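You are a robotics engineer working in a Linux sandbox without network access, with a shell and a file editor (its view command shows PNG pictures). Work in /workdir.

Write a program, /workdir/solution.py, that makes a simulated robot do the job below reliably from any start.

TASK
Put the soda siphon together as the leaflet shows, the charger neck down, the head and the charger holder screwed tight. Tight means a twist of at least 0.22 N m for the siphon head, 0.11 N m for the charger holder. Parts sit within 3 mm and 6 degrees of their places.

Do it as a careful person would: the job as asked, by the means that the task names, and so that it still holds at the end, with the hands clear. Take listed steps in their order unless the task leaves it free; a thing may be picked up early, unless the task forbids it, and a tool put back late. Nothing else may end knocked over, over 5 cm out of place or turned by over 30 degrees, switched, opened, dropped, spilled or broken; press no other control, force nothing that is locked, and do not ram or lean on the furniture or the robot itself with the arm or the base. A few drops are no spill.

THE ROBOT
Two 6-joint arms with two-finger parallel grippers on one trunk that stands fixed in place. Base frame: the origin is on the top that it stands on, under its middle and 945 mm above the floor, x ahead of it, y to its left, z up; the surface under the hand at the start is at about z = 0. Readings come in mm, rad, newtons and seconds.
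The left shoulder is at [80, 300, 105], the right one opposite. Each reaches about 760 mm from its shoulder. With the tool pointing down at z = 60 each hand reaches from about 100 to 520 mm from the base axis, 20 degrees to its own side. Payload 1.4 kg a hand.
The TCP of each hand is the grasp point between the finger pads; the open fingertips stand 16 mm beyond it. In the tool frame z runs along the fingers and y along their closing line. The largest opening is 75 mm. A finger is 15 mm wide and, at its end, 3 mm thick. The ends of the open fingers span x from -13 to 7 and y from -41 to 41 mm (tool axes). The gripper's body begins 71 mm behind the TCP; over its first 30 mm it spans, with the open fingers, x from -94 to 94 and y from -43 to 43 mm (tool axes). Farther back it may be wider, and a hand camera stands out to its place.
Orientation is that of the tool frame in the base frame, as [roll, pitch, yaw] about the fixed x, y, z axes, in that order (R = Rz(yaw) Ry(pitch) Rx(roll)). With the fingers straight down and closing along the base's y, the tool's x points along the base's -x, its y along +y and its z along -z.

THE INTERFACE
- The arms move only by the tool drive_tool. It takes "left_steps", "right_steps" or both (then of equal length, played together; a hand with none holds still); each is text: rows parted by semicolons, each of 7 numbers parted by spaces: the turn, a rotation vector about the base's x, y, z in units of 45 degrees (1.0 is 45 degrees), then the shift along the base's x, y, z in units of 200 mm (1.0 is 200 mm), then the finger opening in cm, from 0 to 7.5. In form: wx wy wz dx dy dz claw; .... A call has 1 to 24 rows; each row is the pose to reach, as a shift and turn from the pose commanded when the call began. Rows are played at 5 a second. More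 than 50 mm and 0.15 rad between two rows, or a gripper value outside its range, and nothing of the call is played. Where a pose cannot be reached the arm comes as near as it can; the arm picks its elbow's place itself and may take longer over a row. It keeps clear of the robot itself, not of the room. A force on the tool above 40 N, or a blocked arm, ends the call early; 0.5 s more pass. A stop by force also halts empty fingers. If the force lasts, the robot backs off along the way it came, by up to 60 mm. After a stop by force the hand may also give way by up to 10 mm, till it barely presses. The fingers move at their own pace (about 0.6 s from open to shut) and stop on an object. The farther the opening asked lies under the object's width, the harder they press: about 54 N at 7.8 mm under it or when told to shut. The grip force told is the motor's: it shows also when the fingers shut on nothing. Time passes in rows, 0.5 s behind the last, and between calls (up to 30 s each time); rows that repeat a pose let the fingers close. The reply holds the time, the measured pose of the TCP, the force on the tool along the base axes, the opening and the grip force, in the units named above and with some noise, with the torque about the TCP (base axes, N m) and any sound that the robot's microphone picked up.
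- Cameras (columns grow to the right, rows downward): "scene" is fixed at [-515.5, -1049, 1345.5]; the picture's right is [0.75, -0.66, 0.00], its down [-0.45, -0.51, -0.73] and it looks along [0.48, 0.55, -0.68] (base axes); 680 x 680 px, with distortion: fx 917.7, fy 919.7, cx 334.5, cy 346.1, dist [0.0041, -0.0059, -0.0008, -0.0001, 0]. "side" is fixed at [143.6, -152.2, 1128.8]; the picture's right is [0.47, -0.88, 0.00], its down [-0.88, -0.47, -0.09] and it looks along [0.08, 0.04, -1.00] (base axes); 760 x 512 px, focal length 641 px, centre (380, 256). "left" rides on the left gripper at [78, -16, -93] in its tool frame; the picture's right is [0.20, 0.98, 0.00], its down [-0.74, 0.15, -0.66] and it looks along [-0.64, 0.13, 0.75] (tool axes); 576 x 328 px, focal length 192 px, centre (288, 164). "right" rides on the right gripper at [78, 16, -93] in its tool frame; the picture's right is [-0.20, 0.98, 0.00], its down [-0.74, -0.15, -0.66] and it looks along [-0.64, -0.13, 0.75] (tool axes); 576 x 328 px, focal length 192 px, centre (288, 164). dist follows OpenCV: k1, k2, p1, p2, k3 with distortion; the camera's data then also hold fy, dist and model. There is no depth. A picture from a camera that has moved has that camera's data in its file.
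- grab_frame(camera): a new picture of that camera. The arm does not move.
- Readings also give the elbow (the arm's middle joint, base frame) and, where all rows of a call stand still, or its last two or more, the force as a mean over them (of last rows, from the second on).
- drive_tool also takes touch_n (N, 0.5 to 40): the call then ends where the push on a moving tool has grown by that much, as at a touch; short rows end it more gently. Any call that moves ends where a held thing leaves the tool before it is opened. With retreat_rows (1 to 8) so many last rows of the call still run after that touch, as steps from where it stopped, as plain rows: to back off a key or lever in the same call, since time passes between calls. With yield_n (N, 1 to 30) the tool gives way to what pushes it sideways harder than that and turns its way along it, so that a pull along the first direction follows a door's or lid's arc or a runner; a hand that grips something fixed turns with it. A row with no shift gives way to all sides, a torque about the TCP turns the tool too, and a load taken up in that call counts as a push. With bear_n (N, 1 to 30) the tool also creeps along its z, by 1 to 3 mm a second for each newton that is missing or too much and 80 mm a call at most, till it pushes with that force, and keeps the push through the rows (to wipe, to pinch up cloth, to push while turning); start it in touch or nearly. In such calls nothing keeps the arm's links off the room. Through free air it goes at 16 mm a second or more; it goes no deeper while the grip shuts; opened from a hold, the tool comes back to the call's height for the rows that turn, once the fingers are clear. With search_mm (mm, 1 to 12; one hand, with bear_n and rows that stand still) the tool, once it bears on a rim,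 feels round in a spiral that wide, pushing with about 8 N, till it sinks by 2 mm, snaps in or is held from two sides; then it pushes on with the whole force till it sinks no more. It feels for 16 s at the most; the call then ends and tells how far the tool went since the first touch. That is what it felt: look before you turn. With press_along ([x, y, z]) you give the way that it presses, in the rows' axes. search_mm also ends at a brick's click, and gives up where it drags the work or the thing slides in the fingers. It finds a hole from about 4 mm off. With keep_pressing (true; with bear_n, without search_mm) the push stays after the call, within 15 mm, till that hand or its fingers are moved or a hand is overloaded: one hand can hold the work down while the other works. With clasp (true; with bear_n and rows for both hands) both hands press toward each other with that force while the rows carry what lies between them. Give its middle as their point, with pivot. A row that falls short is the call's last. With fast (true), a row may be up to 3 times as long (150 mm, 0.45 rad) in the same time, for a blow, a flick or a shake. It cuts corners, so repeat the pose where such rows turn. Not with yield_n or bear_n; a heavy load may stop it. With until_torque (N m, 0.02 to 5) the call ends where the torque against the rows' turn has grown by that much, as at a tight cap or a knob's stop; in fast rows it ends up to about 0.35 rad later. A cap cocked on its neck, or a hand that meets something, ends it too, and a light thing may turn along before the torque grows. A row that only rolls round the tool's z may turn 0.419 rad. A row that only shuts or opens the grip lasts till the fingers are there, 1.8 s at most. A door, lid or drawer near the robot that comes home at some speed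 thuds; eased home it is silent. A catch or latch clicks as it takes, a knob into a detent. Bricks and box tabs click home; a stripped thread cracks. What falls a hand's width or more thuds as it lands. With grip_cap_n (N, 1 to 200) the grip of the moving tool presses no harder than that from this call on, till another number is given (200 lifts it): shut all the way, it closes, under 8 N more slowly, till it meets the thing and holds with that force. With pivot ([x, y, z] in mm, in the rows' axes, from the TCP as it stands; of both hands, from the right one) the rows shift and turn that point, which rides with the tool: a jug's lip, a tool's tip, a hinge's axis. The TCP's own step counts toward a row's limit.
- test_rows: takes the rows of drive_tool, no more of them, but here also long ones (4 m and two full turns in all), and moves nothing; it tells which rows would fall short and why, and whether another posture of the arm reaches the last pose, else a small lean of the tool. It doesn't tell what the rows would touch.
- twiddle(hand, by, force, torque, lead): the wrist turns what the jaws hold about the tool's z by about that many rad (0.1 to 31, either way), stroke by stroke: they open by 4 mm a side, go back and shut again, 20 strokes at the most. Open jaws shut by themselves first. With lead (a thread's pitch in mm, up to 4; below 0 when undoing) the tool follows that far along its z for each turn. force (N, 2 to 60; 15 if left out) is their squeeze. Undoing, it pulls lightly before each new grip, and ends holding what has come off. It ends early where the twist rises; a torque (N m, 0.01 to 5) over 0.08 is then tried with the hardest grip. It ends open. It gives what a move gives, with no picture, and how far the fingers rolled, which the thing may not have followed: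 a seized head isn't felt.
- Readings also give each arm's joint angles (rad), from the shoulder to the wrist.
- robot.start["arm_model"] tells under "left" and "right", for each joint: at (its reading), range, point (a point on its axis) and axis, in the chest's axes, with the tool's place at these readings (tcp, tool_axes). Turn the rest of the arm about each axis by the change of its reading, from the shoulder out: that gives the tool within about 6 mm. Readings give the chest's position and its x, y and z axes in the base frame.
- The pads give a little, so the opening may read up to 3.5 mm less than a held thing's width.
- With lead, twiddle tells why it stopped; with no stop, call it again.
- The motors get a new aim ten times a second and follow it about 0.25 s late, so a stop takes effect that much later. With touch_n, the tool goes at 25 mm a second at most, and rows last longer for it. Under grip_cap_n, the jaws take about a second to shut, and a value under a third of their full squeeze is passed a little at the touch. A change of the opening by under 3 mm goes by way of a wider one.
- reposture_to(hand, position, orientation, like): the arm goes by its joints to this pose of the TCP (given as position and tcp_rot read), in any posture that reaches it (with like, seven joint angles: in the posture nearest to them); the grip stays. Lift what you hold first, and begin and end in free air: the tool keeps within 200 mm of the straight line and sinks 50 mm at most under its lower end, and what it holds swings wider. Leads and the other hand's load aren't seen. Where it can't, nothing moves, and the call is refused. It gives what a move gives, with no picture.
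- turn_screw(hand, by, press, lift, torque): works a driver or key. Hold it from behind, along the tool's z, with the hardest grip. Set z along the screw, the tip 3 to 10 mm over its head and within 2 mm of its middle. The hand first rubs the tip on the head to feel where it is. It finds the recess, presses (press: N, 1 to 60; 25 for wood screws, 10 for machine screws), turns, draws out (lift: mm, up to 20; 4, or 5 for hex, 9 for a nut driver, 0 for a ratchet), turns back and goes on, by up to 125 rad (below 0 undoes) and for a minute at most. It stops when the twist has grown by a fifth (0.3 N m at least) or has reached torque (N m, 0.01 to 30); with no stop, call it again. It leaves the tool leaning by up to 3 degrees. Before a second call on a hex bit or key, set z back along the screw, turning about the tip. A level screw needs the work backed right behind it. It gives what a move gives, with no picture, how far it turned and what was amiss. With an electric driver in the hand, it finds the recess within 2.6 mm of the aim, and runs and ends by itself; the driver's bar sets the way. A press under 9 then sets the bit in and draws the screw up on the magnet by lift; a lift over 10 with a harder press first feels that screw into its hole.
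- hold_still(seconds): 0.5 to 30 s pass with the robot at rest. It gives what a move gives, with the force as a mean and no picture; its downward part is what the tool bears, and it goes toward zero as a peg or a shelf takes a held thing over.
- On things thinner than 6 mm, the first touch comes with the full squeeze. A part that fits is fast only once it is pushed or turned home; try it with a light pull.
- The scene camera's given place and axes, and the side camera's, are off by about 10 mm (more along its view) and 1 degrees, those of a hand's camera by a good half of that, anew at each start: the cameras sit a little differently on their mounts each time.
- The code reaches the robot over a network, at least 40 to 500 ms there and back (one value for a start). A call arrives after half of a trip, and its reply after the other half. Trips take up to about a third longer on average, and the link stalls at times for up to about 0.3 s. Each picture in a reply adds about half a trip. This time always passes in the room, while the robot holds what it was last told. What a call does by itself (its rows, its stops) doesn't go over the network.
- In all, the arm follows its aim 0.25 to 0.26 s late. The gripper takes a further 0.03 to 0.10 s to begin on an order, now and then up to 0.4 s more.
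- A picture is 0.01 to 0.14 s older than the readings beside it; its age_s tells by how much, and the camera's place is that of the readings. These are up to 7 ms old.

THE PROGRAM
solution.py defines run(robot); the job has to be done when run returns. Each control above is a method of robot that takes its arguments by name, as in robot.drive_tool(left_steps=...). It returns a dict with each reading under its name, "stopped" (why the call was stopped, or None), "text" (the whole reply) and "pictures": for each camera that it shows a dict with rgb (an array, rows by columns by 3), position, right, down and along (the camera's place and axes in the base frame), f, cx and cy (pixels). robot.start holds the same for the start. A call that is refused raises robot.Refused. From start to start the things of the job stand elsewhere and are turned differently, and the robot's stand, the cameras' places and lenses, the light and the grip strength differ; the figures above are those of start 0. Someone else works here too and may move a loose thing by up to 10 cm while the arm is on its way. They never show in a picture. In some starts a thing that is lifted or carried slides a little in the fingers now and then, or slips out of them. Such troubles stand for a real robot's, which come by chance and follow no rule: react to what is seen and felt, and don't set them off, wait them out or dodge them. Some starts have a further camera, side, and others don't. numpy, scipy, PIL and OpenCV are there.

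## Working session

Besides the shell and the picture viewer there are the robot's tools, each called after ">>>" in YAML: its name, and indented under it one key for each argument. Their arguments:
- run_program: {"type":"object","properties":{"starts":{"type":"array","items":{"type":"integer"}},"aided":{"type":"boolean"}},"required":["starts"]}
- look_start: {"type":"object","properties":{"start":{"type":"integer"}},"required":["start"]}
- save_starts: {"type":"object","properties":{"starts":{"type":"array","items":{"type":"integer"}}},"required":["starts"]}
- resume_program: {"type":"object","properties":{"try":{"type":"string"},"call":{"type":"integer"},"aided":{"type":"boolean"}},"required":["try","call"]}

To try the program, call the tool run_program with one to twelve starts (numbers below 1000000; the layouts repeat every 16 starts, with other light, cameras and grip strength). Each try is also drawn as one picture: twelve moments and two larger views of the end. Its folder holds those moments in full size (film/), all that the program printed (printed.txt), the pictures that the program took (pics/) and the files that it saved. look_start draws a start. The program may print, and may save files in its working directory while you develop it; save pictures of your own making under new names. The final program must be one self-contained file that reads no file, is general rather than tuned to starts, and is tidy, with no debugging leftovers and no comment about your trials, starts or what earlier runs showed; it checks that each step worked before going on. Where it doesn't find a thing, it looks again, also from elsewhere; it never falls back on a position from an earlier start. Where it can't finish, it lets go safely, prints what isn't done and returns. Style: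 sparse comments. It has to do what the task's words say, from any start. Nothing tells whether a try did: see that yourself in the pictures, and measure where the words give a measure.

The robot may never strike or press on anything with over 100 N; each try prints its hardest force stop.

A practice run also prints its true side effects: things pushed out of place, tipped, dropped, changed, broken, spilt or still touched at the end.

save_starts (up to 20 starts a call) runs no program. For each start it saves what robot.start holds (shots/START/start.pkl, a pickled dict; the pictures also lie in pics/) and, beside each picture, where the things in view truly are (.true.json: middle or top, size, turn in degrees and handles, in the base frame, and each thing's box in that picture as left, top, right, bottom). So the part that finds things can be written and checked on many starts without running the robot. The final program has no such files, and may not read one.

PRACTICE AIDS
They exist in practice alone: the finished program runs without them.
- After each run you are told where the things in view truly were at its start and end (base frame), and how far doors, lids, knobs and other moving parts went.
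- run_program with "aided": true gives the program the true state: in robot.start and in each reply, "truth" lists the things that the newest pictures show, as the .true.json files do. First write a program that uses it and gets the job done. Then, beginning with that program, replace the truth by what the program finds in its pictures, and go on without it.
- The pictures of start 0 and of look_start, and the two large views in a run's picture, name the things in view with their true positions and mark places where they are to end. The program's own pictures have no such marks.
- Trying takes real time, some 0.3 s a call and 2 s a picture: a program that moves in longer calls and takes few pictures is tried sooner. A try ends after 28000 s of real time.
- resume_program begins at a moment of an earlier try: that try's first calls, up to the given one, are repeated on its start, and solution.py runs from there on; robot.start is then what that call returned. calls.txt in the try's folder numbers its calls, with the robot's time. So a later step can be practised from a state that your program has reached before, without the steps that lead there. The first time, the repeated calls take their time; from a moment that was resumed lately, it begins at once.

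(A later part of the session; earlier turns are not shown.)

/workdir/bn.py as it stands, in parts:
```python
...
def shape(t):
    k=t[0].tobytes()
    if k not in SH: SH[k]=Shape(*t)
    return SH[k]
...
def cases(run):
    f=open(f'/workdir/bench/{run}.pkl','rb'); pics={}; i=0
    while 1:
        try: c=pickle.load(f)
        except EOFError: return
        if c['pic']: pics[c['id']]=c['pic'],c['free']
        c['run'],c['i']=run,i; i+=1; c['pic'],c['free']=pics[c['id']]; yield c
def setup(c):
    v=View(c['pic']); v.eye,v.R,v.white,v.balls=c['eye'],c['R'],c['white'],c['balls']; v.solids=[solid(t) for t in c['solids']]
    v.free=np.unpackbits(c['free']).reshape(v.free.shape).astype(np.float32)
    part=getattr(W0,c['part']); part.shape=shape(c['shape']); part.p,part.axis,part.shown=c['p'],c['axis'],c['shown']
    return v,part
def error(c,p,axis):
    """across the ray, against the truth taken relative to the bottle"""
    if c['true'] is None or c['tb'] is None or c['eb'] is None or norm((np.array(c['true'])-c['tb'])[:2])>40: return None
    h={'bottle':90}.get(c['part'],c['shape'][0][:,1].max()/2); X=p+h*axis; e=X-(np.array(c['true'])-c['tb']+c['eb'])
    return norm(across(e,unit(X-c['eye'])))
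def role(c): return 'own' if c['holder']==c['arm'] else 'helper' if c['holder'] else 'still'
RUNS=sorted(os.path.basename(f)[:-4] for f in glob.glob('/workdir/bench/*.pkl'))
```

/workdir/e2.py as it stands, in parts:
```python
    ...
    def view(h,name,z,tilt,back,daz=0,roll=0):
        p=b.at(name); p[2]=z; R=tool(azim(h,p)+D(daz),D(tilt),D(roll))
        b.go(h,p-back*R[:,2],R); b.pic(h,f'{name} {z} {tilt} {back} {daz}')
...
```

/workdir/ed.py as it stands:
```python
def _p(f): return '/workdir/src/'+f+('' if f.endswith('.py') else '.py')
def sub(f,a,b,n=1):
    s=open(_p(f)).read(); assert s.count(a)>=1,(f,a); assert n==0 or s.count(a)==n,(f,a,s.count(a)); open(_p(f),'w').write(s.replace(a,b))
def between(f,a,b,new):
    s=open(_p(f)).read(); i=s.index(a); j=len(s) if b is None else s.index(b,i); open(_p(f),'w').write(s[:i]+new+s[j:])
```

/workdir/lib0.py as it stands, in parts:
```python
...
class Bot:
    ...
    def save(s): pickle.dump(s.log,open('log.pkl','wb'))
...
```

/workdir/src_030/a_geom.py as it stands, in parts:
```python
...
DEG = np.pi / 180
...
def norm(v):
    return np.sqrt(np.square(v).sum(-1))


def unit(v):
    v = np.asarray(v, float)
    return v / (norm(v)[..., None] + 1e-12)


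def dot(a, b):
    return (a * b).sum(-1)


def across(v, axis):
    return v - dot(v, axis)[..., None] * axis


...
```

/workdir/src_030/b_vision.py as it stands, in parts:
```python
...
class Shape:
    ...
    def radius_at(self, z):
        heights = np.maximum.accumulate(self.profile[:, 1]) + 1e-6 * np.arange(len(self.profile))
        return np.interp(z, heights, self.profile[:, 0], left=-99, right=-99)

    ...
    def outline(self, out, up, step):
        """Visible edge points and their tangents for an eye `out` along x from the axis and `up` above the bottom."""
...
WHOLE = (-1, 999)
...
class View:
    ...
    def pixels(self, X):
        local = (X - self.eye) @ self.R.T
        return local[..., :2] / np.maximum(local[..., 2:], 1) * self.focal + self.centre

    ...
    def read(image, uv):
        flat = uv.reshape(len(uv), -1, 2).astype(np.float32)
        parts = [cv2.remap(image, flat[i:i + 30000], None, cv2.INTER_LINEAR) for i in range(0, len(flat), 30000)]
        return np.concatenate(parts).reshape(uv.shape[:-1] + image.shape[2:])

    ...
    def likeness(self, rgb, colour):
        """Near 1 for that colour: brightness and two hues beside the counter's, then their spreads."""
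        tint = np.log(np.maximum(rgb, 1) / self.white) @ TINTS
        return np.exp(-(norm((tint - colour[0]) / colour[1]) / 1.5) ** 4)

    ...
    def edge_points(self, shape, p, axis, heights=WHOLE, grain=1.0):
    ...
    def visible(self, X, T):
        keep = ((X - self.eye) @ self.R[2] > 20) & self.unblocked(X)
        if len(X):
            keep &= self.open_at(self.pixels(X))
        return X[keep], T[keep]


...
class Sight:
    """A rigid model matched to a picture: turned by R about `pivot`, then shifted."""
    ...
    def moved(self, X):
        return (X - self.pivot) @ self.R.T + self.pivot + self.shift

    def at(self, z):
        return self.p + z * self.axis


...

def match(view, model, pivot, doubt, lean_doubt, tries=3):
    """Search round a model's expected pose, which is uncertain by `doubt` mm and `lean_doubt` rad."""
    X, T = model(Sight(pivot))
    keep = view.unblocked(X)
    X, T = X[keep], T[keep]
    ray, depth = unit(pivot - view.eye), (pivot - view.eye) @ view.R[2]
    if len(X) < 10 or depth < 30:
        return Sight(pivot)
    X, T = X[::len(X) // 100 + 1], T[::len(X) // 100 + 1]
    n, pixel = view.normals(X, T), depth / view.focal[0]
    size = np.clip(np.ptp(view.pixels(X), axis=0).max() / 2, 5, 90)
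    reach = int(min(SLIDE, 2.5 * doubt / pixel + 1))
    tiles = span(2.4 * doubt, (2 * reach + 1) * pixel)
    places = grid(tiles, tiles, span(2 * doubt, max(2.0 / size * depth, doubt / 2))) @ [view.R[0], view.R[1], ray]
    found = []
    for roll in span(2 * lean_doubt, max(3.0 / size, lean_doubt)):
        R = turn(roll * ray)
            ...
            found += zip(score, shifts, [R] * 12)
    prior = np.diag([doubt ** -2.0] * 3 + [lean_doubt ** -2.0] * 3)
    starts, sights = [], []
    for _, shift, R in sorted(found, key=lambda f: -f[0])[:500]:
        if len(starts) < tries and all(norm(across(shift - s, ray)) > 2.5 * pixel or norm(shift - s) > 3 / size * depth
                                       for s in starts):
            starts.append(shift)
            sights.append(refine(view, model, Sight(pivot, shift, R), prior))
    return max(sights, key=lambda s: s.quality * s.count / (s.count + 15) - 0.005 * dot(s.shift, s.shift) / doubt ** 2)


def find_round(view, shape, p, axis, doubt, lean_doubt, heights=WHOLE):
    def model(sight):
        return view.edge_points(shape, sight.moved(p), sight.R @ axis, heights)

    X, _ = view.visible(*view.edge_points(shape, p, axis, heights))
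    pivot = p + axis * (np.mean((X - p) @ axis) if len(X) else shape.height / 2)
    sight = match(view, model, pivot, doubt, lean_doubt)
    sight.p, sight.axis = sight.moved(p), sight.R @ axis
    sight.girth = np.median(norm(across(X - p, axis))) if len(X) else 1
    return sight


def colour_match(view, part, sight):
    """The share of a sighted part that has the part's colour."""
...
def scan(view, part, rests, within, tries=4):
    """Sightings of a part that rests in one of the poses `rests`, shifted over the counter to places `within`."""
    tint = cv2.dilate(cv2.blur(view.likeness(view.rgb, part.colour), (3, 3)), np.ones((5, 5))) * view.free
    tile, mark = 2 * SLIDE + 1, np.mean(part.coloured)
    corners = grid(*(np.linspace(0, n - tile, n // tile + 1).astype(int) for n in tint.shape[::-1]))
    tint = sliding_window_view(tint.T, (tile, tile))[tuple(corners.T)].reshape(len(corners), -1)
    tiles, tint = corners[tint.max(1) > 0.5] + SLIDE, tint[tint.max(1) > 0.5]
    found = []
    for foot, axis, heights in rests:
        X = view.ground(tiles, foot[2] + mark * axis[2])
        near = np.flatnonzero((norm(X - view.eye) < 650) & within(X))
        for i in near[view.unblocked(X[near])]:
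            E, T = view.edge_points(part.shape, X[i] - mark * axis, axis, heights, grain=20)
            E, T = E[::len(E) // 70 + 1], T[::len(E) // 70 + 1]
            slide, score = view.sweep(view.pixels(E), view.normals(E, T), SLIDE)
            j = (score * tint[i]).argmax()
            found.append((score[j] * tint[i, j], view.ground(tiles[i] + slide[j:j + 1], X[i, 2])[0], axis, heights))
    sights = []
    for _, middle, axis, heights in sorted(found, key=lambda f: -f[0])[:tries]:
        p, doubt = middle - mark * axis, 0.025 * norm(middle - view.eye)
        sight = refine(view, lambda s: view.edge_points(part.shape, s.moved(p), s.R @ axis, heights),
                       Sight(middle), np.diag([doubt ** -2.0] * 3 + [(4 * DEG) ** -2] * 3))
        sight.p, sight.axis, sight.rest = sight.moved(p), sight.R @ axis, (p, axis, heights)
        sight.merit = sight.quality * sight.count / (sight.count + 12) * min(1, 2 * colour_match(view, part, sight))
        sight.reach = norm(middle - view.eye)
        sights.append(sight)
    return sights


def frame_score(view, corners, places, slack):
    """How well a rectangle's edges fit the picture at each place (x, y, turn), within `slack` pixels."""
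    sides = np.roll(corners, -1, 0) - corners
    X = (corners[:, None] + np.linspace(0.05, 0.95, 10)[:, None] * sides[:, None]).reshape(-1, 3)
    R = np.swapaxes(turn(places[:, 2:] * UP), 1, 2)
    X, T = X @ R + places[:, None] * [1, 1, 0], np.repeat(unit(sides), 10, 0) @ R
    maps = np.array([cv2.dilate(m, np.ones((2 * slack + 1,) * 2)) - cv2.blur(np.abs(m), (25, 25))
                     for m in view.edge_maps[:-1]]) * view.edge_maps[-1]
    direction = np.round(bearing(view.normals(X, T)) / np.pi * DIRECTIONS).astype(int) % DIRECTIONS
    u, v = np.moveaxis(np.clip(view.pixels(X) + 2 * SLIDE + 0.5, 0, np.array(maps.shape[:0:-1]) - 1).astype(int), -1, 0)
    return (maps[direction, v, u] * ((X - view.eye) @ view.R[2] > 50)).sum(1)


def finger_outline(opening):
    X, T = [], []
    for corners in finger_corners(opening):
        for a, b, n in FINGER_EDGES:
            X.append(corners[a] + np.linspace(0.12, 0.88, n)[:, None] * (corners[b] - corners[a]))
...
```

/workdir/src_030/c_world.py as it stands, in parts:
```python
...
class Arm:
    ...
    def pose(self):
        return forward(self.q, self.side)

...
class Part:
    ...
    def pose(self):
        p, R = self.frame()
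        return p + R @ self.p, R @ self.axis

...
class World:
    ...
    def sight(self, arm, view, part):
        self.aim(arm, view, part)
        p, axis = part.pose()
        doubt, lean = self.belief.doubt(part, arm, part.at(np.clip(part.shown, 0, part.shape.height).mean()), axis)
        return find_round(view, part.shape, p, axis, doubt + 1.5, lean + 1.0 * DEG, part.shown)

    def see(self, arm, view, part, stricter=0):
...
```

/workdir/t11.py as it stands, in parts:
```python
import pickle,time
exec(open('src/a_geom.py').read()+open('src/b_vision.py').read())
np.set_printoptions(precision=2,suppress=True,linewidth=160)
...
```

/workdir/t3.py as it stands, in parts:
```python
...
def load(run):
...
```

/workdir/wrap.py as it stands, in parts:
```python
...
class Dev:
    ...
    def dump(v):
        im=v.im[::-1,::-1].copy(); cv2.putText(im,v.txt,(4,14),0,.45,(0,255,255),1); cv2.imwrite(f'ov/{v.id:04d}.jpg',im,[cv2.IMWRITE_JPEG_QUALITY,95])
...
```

View /workdir/v/a.png

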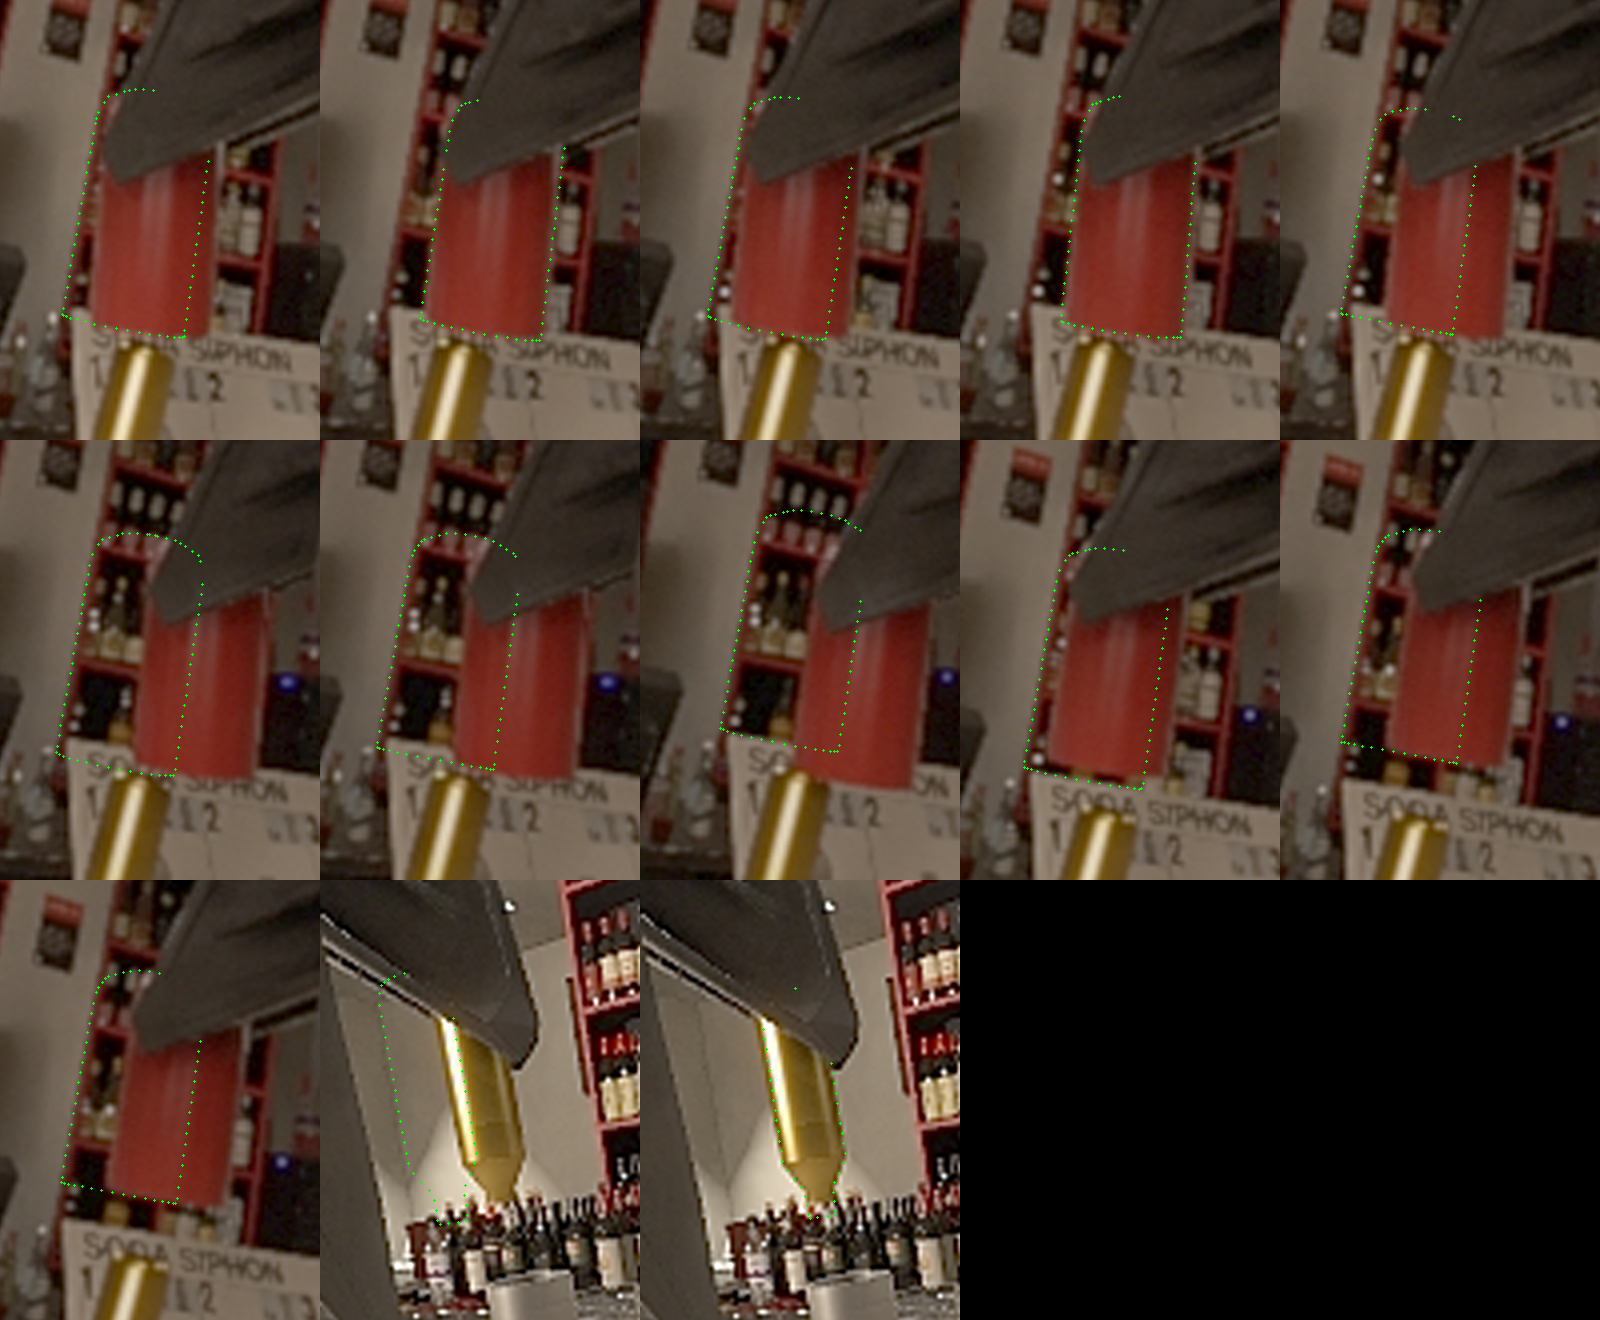

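```bash
cd /workdir; grep -n "match(\|find_round" src/*.py wrap.py mock.py | grep -v colour_match; python3 - <<'E'
exec(open('ed.py').read())
f='src/b_vision.py'
sub(f,'''def match(view, model, pivot, doubt, lean_doubt, tries=3):
    """Search round a model's expected pose, which is uncertain by `doubt` mm and `lean_doubt` rad."""''','''def match(view, model, pivot, doubt, lean_doubt, tries):
    """The likeliest sights round a model's expected pose, which is uncertain by `doubt` mm and `lean_doubt` rad."""''')
sub(f,'''        return Sight(pivot)
    X, T = X[::len(X) // 100''','''        return [Sight(pivot)]
    X, T = X[::len(X) // 100''')
sub(f,'''    return max(sights, key=lambda s: s.quality * s.count / (s.count + 15) - 0.005 * dot(s.shift, s.shift) / doubt ** 2)


def find_round(view, shape, p, axis, doubt, lean_doubt, heights=WHOLE):
    def model(sight):
        return view.edge_points(shape, sight.moved(p), sight.R @ axis, heights)

    X, _ = view.visible(*view.edge_points(shape, p, axis, heights))
    pivot = p + axis * (np.mean((X - p) @ axis) if len(X) else shape.height / 2)
    sight = match(view, model, pivot, doubt, lean_doubt)
    sight.p, sight.axis = sight.moved(p), sight.R @ axis
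    sight.girth = np.median(norm(across(X - p, axis))) if len(X) else 1
    return sight
''','''    return sights


def find_round(view, part, doubt, lean_doubt):
    """Match a part's outline. With a vivid part, its colour tells its own edges from those behind it."""
    def model(sight):
        return view.edge_points(part.shape, sight.moved(p), sight.R @ axis, part.shown)

    p, axis = part.pose()
    X, _ = view.visible(*view.edge_points(part.shape, p, axis, part.shown))
    pivot = p + axis * (np.mean((X - p) @ axis) if len(X) else part.shape.height / 2)
    vivid = view.white is not None and max(part.colour[0][1:]) > 0.5
    sights = match(view, model, pivot, doubt, lean_doubt, 6 if vivid else 3)
    for s in sights:
        s.p, s.axis, s.girth = s.moved(p), s.R @ axis, np.median(norm(across(X - p, axis))) if len(X) else 1
        s.merit = s.quality * s.count / (s.count + 15) - 0.005 * dot(s.shift, s.shift) / doubt ** 2
        if vivid and s.quality:
            s.merit += KC * colour_match(view, part, s)
    return max(sights, key=lambda s: s.merit)
''')
sub('src/c_world.py','''        p, axis = part.pose()
        doubt, lean = self.belief.doubt(part, arm, part.at(np.clip(part.shown, 0, part.shape.height).mean()), axis)
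        return find_round(view, part.shape, p, axis, doubt + 1.5, lean + 1.0 * DEG, part.shown)
''','''        middle = part.at(np.clip(part.shown, 0, part.shape.height).mean())
        doubt, lean = self.belief.doubt(part, arm, middle, part.pose()[1])
        return find_round(view, part, doubt + 1.5, lean + 1.0 * DEG)
''')
E
cat > b4.py <<'E'
from bn import *
import bn
G=bn.__dict__; G['KC']=0; m0=G['match']; L=[]
def m(*a):
    r=m0(*a); L[:]=r; return r
G['match']=m
def cm(view,part,sight,w,hue):
    z = np.linspace(*part.coloured, 5)[:, None, None]
    side = unit(np.cross(sight.axis, sight.pivot - view.eye)) * np.array(w)[:,None]
    X = (sight.at(z) + side * part.shape.radius_at(z)).reshape(-1, 3)
    X = view.visible(X, X)[0]; col=(part.colour[0],(9,*part.colour[1][1:])) if hue else part.colour
    return view.likeness(view.read(view.rgb, view.pixels(X)), col).mean() if len(X) > 2 else 0.5
rows=[]
for run in RUNS[int(sys.argv[1])::2]:
    for c in cases(run):
        if c['part'] in ('holder','charger') and c['now']:
            v,part=setup(c); find_round(v,part,c['doubt'],c['lean'])
            if not L[0].quality and len(L)==1: continue
            rows.append(dict(run=run,i=c['i'],id=c['id'],part=c['part'],role=role(c),eye=c['eye'],cands=[dict(p=s.p,axis=s.axis,q=s.quality,n=s.count,m=s.merit,e=error(c,s.p,s.axis),cm=[cm(v,part,s,w,h) for w in ([-.6,0,.6],[-.8,-.3,.3,.8]) for h in (0,1)]) for s in L]))
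pickle.dump(rows,open(f'b4_{sys.argv[1]}.pkl','wb'))
E
export OMP_NUM_THREADS=1; time (python3 b4.py 0 & python3 b4.py 1; wait)
cat > b5.py <<'E'
import pickle,numpy as np
rows=sum((pickle.load(open(f'b4_{i}.pkl','rb')) for i in (0,1)),[])
print(len(rows))
def pick(r,n,j,k): return max(r['cands'][:n],key=lambda c:c['m']+k*c['cm'][j]*(c['q']>0))
def off(r,a,b):
    d=a['p']+30*a['axis']-b['p']-30*b['axis']; ray=a['p']+30*a['axis']-r['eye']; ray/=np.linalg.norm(ray); return np.linalg.norm(d-d@ray*ray)
if __name__=='__main__':
  for n,j,k in [(3,0,0),(6,0,0)]+[(6,j,k) for j in range(4) for k in (.2,.4,.6)]:
    out=f'n{n} j{j} k{k}: '
    for part in ('holder','charger'):
        R=[r for r in rows if r['part']==part]; P=[pick(r,n,j,k) for r in R]; e=np.array([p['e'] for p in P if p['e'] is not None and p['q']>.38 and p['n']>=20])
        out+=f" {part} ok {sum(p['q']>.44 and p['n']>=20 for p in P)}/{len(P)} mean {e.mean():.2f} >5: {(e>5).sum()} >10: {(e>10).sum()} changed {sum(off(r,p,pick(r,3,0,0))>1.5 for r,p in zip(R,P))} |"
    print(out)
E
python3 b5.py
```

```text
src/b_vision.py:259:def match(view, model, pivot, doubt, lean_doubt, tries=3):
src/b_vision.py:292:def find_round(view, shape, p, axis, doubt, lean_doubt, heights=WHOLE):
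src/b_vision.py:298:    sight = match(view, model, pivot, doubt, lean_doubt)
src/c_world.py:266:        return find_round(view, part.shape, p, axis, doubt + 1.5, lean + 1.0 * DEG, part.shown)Traceback (most recent call last):
  File "<stdin>", line 3, in <module>
  File "<string>", line 3, in sub
FileNotFoundError: [Errno 2] No such file or directory: '/workdir/src/src/b_vision.py'
Traceback (most recent call last):
  File "/workdir/b4.py", line 17, in <module>
    v,part=setup(c); find_round(v,part,c['doubt'],c['lean'])
                     ~~~~~~~~~~^^^^^^^^^^^^^^^^^^^^^^^^^^^^^
TypeError: find_round() missing 2 required positional arguments: 'doubt' and 'lean_doubt'
Traceback (most recent call last):
  File "/workdir/b4.py", line 17, in <module>
    v,part=setup(c); find_round(v,part,c['doubt'],c['lean'])
                     ~~~~~~~~~~^^^^^^^^^^^^^^^^^^^^^^^^^^^^^
TypeError: find_round() missing 2 required positional arguments: 'doubt' and 'lean_doubt'

real	0m0.415s
user	0m0.627s
sys	0m0.139s
Traceback (most recent call last):
  File "/workdir/b5.py", line 2, in <module>
    rows=sum((pickle.load(open(f'b4_{i}.pkl','rb')) for i in (0,1)),[])
  File "/workdir/b5.py", line 2, in <genexpr>
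    rows=sum((pickle.load(open(f'b4_{i}.pkl','rb')) for i in (0,1)),[])
                          ~~~~^^^^^^^^^^^^^^^^^^^^
FileNotFoundError: [Errno 2] No such file or directory: 'b4_0.pkl'
```

```bash
cd /workdir; python3 - <<'E'
exec(open('ed.py').read())
f='b_vision.py'
sub(f,'''def match(view, model, pivot, doubt, lean_doubt, tries=3):
    """Search round a model's expected pose, which is uncertain by `doubt` mm and `lean_doubt` rad."""''','''def match(view, model, pivot, doubt, lean_doubt, tries):
    """The likeliest sights round a model's expected pose, which is uncertain by `doubt` mm and `lean_doubt` rad."""''')
sub(f,'''        return Sight(pivot)
    X, T = X[::len(X) // 100''','''        return [Sight(pivot)]
    X, T = X[::len(X) // 100''')
sub(f,'''    return max(sights, key=lambda s: s.quality * s.count / (s.count + 15) - 0.005 * dot(s.shift, s.shift) / doubt ** 2)


def find_round(view, shape, p, axis, doubt, lean_doubt, heights=WHOLE):
    def model(sight):
        return view.edge_points(shape, sight.moved(p), sight.R @ axis, heights)

    X, _ = view.visible(*view.edge_points(shape, p, axis, heights))
    pivot = p + axis * (np.mean((X - p) @ axis) if len(X) else shape.height / 2)
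    sight = match(view, model, pivot, doubt, lean_doubt)
    sight.p, sight.axis = sight.moved(p), sight.R @ axis
    sight.girth = np.median(norm(across(X - p, axis))) if len(X) else 1
    return sight
''','''    return sights


def find_round(view, part, doubt, lean_doubt):
    """Match a part's outline. With a vivid part, its colour tells its own edges from those behind it."""
    def model(sight):
        return view.edge_points(part.shape, sight.moved(p), sight.R @ axis, part.shown)

    p, axis = part.pose()
    X, _ = view.visible(*view.edge_points(part.shape, p, axis, part.shown))
    pivot = p + axis * (np.mean((X - p) @ axis) if len(X) else part.shape.height / 2)
    vivid = view.white is not None and max(part.colour[0][1:]) > 0.5
    sights = match(view, model, pivot, doubt, lean_doubt, 6 if vivid else 3)
    for s in sights:
        s.p, s.axis, s.girth = s.moved(p), s.R @ axis, np.median(norm(across(X - p, axis))) if len(X) else 1
        s.merit = s.quality * s.count / (s.count + 15) - 0.005 * dot(s.shift, s.shift) / doubt ** 2
        if vivid and s.quality:
            s.merit += KC * colour_match(view, part, s)
    return max(sights, key=lambda s: s.merit)
''')
sub('c_world.py','''        p, axis = part.pose()
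        doubt, lean = self.belief.doubt(part, arm, part.at(np.clip(part.shown, 0, part.shape.height).mean()), axis)
        return find_round(view, part.shape, p, axis, doubt + 1.5, lean + 1.0 * DEG, part.shown)
''','''        middle = part.at(np.clip(part.shown, 0, part.shape.height).mean())
        doubt, lean = self.belief.doubt(part, arm, middle, part.pose()[1])
        return find_round(view, part, doubt + 1.5, lean + 1.0 * DEG)
''')
E
export OMP_NUM_THREADS=1; time (python3 b4.py 0 & python3 b4.py 1; wait); python3 b5.py
```

```text
725
n3 j0 k0:  holder ok 408/411 mean 2.62 >5: 16 >10: 6 changed 0 | charger ok 313/314 mean 2.74 >5: 21 >10: 2 changed 0 |
n6 j0 k0:  holder ok 408/411 mean 2.60 >5: 16 >10: 5 changed 9 | charger ok 313/314 mean 2.77 >5: 21 >10: 2 changed 19 |
n6 j0 k0.2:  holder ok 408/411 mean 2.48 >5: 12 >10: 3 changed 18 | charger ok 313/314 mean 2.62 >5: 17 >10: 1 changed 32 |
n6 j0 k0.4:  holder ok 408/411 mean 2.41 >5: 10 >10: 1 changed 26 | charger ok 313/314 mean 2.48 >5: 13 >10: 2 changed 43 |
n6 j0 k0.6:  holder ok 408/411 mean 2.41 >5: 10 >10: 1 changed 35 | charger ok 313/314 mean 2.54 >5: 15 >10: 3 changed 51 |
n6 j1 k0.2:  holder ok 408/411 mean 2.49 >5: 12 >10: 3 changed 17 | charger ok 313/314 mean 2.59 >5: 16 >10: 1 changed 31 |
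n6 j1 k0.4:  holder ok 408/411 mean 2.40 >5: 10 >10: 1 changed 23 | charger ok 313/314 mean 2.55 >5: 15 >10: 2 changed 39 |
n6 j1 k0.6:  holder ok 408/411 mean 2.38 >5: 10 >10: 1 changed 34 | charger ok 313/314 mean 2.54 >5: 14 >10: 3 changed 51 |
n6 j2 k0.2:  holder ok 408/411 mean 2.45 >5: 9 >10: 3 changed 17 | charger ok 312/314 mean 2.57 >5: 15 >10: 1 changed 30 |
n6 j2 k0.4:  holder ok 408/411 mean 2.36 >5: 6 >10: 1 changed 24 | charger ok 312/314 mean 2.53 >5: 16 >10: 1 changed 40 |
n6 j2 k0.6:  holder ok 408/411 mean 2.37 >5: 6 >10: 1 changed 29 | charger ok 312/314 mean 2.52 >5: 16 >10: 1 changed 44 |
n6 j3 k0.2:  holder ok 408/411 mean 2.46 >5: 10 >10: 3 changed 18 | charger ok 312/314 mean 2.57 >5: 15 >10: 1 changed 31 |
n6 j3 k0.4:  holder ok 408/411 mean 2.40 >5: 7 >10: 1 changed 22 | charger ok 312/314 mean 2.54 >5: 17 >10: 1 changed 42 |
n6 j3 k0.6:  holder ok 408/411 mean 2.36 >5: 6 >10: 1 changed 28 | charger ok 312/314 mean 2.52 >5: 16 >10: 1 changed 43 |
real	0m43.562s
user	1m10.991s
sys	0m2.324s
```

```bash
cd /workdir; cat > b6.py <<'E'
from bn import *
from b5 import rows,pick,off
from PIL import Image
want={(r['run'],r['i']):r for r in rows if off(r,pick(r,6,0,.4),pick(r,3,0,0))>2.2}; print(len(want)); ims=[]
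for run in RUNS:
    for c in cases(run):
        if (r:=want.get((run,c['i']))):
            v,part=setup(c); new,old=pick(r,6,0,.4),pick(r,3,0,0); Xn=v.edge_points(part.shape,new['p'],new['axis'],c['shown'])[0]; U=v.pixels(Xn); k=170/max(np.ptp(U,axis=0).max(),20); mid=(U.max(0)+U.min(0))/2
            M=np.array([[-k,0,100+k*mid[0]],[0,-k,120+k*mid[1]]]); im=cv2.warpAffine((255*(c['pic']['rgb']/255.)**.6).astype(np.uint8),M,(200,240),flags=cv2.INTER_CUBIC)
            for s,col in ((old,(255,0,255)),(new,(0,255,0))):
                X,_=v.visible(*v.edge_points(part.shape,s['p'],s['axis'],c['shown']))
                for u in v.pixels(X): cv2.circle(im,tuple((M@np.r_[u,1]).astype(int)),1,col,-1)
            cv2.putText(im,f"{run[-3:]} {c['id']} {role(c)}",(2,12),0,.4,(255,255,0)); ims.append(im)
S=Image.new('RGB',(200*9,240*((len(ims)+8)//9)))
for i,im in enumerate(ims): S.paste(Image.fromarray(im),(200*(i%9),240*(i//9)))
S.save('v/a.png')
E
OMP_NUM_THREADS=1 python3 b6.py
```

```text
725
54
```

View /workdir/v/a.png

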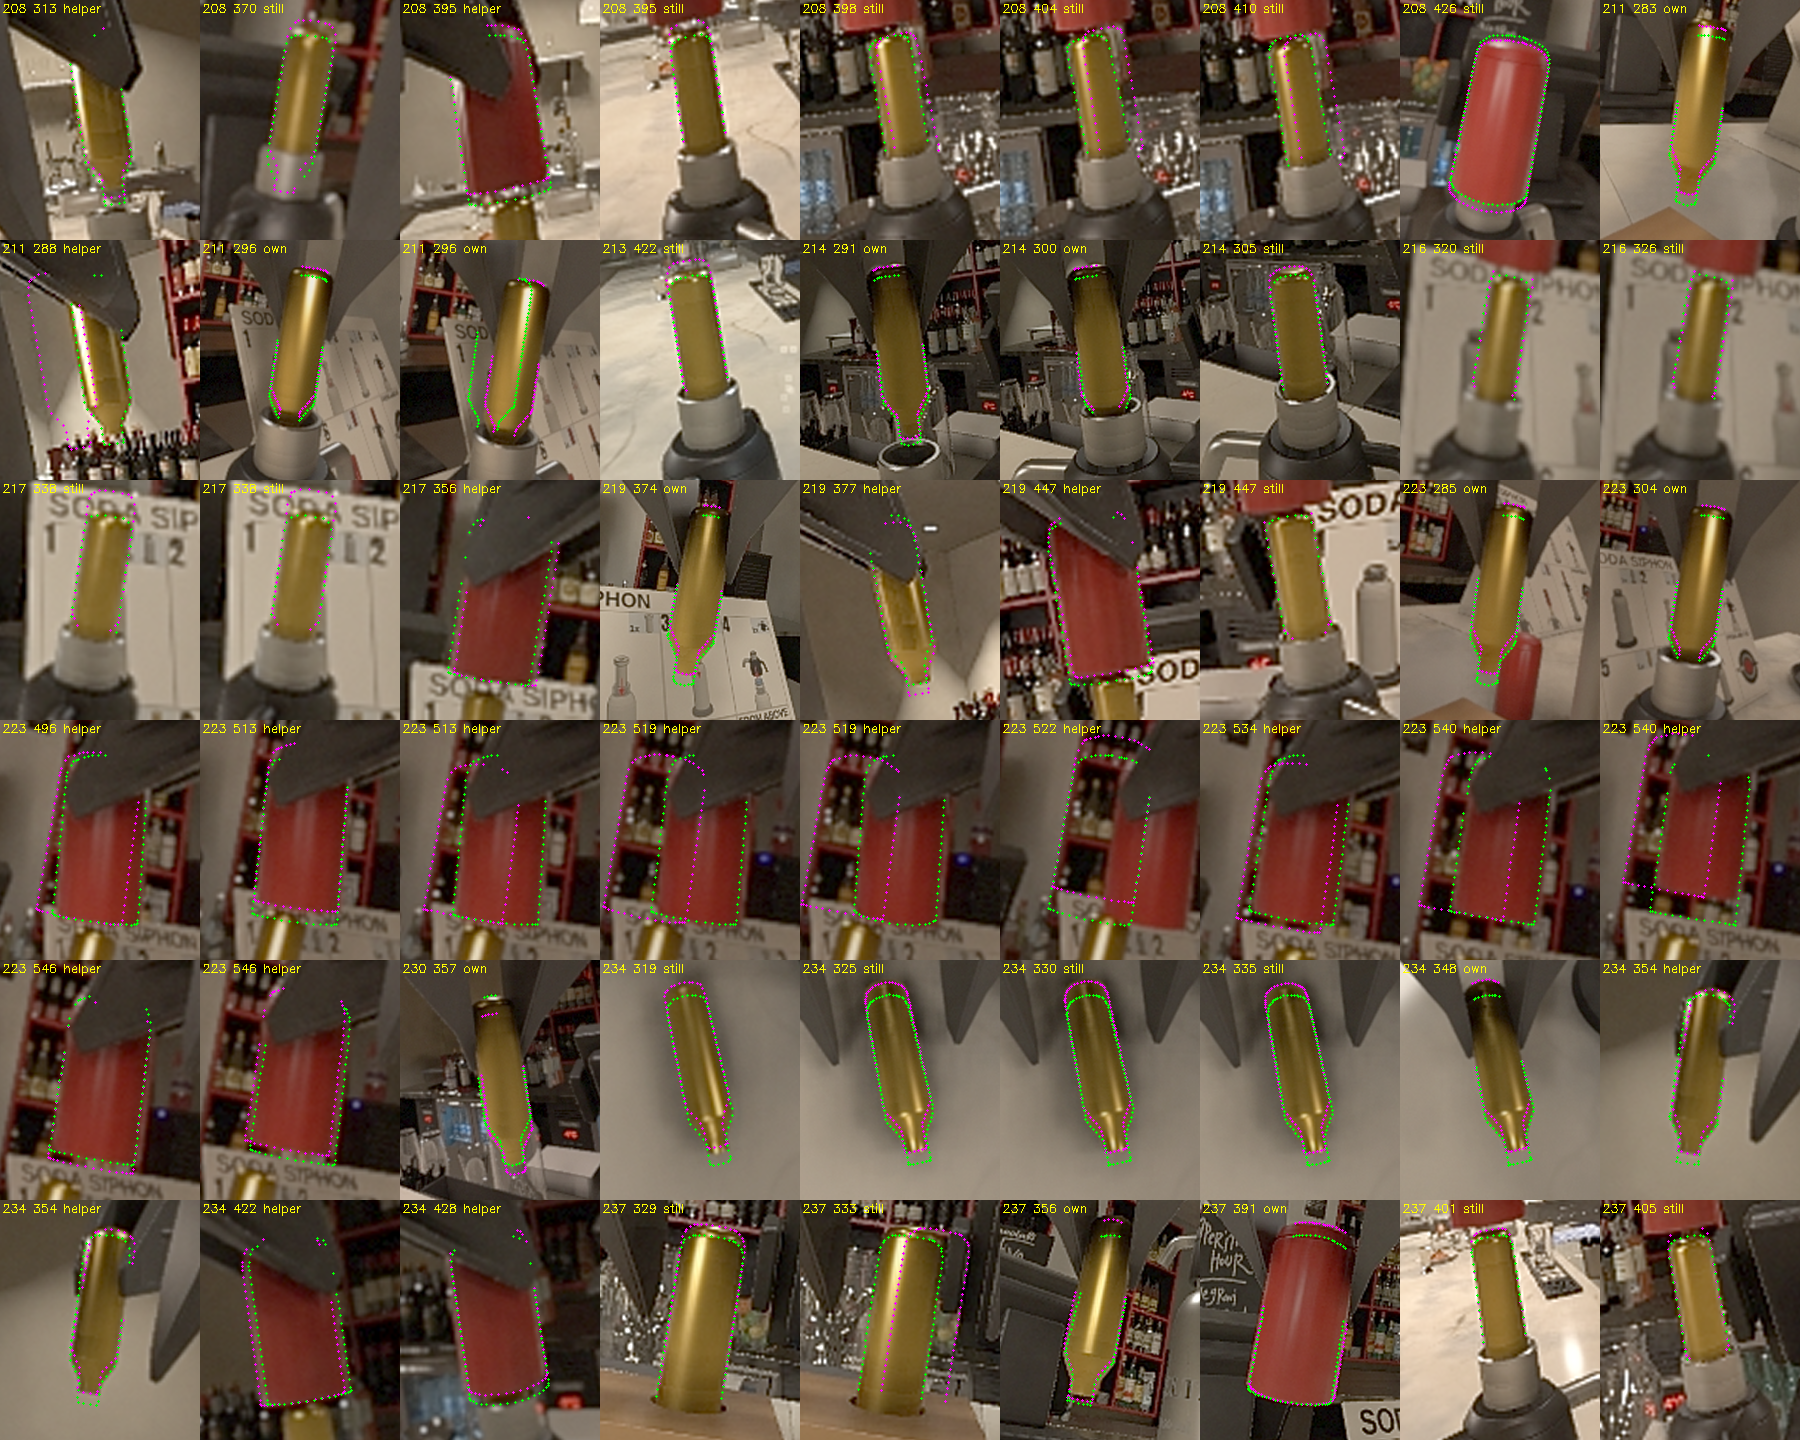

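```bash
cd /workdir; sed -i 's/z = np.linspace(\*part.coloured, 5)\[:, None, None\]/z = np.linspace(part.coloured[0],np.mean(part.coloured), 5)[:, None, None]/; s/for w in (\[-.6,0,.6\],\[-.8,-.3,.3,.8\])/for w in ([-.6,0,.6],[-.75,.75],np.linspace(-.8,.8,7))/' b4.py; export OMP_NUM_THREADS=1; (python3 b4.py 0 & python3 b4.py 1; wait)
cat > b5.py <<'E'
import pickle,numpy as np
rows=sum((pickle.load(open(f'b4_{i}.pkl','rb')) for i in (0,1)),[])
def pick(r,n,j,k,db=0):
    C=r['cands'][:n]; top=max(c['cm'][j]*(c['q']>0) for c in C)
    return max(C,key=lambda c:c['m']+k*min(c['cm'][j]*(c['q']>0),top-db))
def off(r,a,b):
    d=a['p']+30*a['axis']-b['p']-30*b['axis']; ray=a['p']+30*a['axis']-r['eye']; ray/=np.linalg.norm(ray); return np.linalg.norm(d-d@ray*ray)
if __name__=='__main__':
  for n,j,k,db in [(3,0,0,0)]+[(6,j,k,db) for j in range(6) for k,db in ((.3,0),(.5,0),(.8,.1))]:
    out=f'n{n} j{j} k{k} db{db}: '
    for part in ('holder','charger'):
        R=[r for r in rows if r['part']==part]; P=[pick(r,n,j,k,db) for r in R]; e=np.array([p['e'] for p in P if p['e'] is not None and p['q']>.38 and p['n']>=20])
        out+=f" {part} ok {sum(p['q']>.44 and p['n']>=20 for p in P)}/{len(P)} mean {e.mean():.2f} >5: {(e>5).sum()} >10: {(e>10).sum()} changed {sum(off(r,p,pick(r,3,0,0))>1.5 for r,p in zip(R,P))} |"
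    print(out)
E
python3 b5.py
```

```text
n3 j0 k0 db0:  holder ok 408/411 mean 2.62 >5: 16 >10: 6 changed 0 | charger ok 313/314 mean 2.74 >5: 21 >10: 2 changed 0 |
n6 j0 k0.3 db0:  holder ok 408/411 mean 2.48 >5: 12 >10: 3 changed 12 | charger ok 313/314 mean 2.66 >5: 19 >10: 1 changed 29 |
n6 j0 k0.5 db0:  holder ok 408/411 mean 2.43 >5: 10 >10: 1 changed 18 | charger ok 313/314 mean 2.69 >5: 20 >10: 1 changed 36 |
n6 j0 k0.8 db0.1:  holder ok 408/411 mean 2.46 >5: 13 >10: 1 changed 11 | charger ok 312/314 mean 2.68 >5: 18 >10: 1 changed 30 |
n6 j1 k0.3 db0:  holder ok 408/411 mean 2.48 >5: 11 >10: 3 changed 13 | charger ok 313/314 mean 2.66 >5: 19 >10: 1 changed 29 |
n6 j1 k0.5 db0:  holder ok 408/411 mean 2.43 >5: 9 >10: 1 changed 16 | charger ok 313/314 mean 2.66 >5: 19 >10: 1 changed 32 |
n6 j1 k0.8 db0.1:  holder ok 408/411 mean 2.46 >5: 13 >10: 1 changed 11 | charger ok 312/314 mean 2.68 >5: 18 >10: 1 changed 29 |
n6 j2 k0.3 db0:  holder ok 408/411 mean 2.44 >5: 11 >10: 1 changed 15 | charger ok 312/314 mean 2.78 >5: 22 >10: 1 changed 39 |
n6 j2 k0.5 db0:  holder ok 408/411 mean 2.41 >5: 9 >10: 1 changed 21 | charger ok 312/314 mean 2.80 >5: 24 >10: 0 changed 43 |
n6 j2 k0.8 db0.1:  holder ok 408/411 mean 2.43 >5: 10 >10: 1 changed 15 | charger ok 312/314 mean 2.76 >5: 21 >10: 1 changed 34 |
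n6 j3 k0.3 db0:  holder ok 408/411 mean 2.43 >5: 11 >10: 1 changed 15 | charger ok 312/314 mean 2.78 >5: 22 >10: 1 changed 37 |
n6 j3 k0.5 db0:  holder ok 408/411 mean 2.42 >5: 9 >10: 1 changed 20 | charger ok 312/314 mean 2.81 >5: 24 >10: 1 changed 41 |
n6 j3 k0.8 db0.1:  holder ok 408/411 mean 2.44 >5: 11 >10: 1 changed 15 | charger ok 312/314 mean 2.80 >5: 22 >10: 1 changed 35 |
n6 j4 k0.3 db0:  holder ok 408/411 mean 2.47 >5: 10 >10: 3 changed 12 | charger ok 312/314 mean 2.68 >5: 19 >10: 1 changed 29 |
n6 j4 k0.5 db0:  holder ok 408/411 mean 2.41 >5: 9 >10: 1 changed 15 | charger ok 312/314 mean 2.69 >5: 19 >10: 1 changed 34 |
n6 j4 k0.8 db0.1:  holder ok 408/411 mean 2.45 >5: 12 >10: 1 changed 12 | charger ok 312/314 mean 2.68 >5: 18 >10: 1 changed 26 |
n6 j5 k0.3 db0:  holder ok 408/411 mean 2.47 >5: 10 >10: 3 changed 12 | charger ok 312/314 mean 2.68 >5: 19 >10: 1 changed 28 |
n6 j5 k0.5 db0:  holder ok 408/411 mean 2.42 >5: 9 >10: 1 changed 15 | charger ok 312/314 mean 2.70 >5: 20 >10: 1 changed 32 |
n6 j5 k0.8 db0.1:  holder ok 408/411 mean 2.45 >5: 12 >10: 1 changed 12 | charger ok 312/314 mean 2.68 >5: 18 >10: 1 changed 26 |
```

```bash
cd /workdir; sed -i 's/pick(r,6,0,.4)/pick(r,6,4,.5)/g' b6.py; OMP_NUM_THREADS=1 python3 b6.py
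```

```text
43
```

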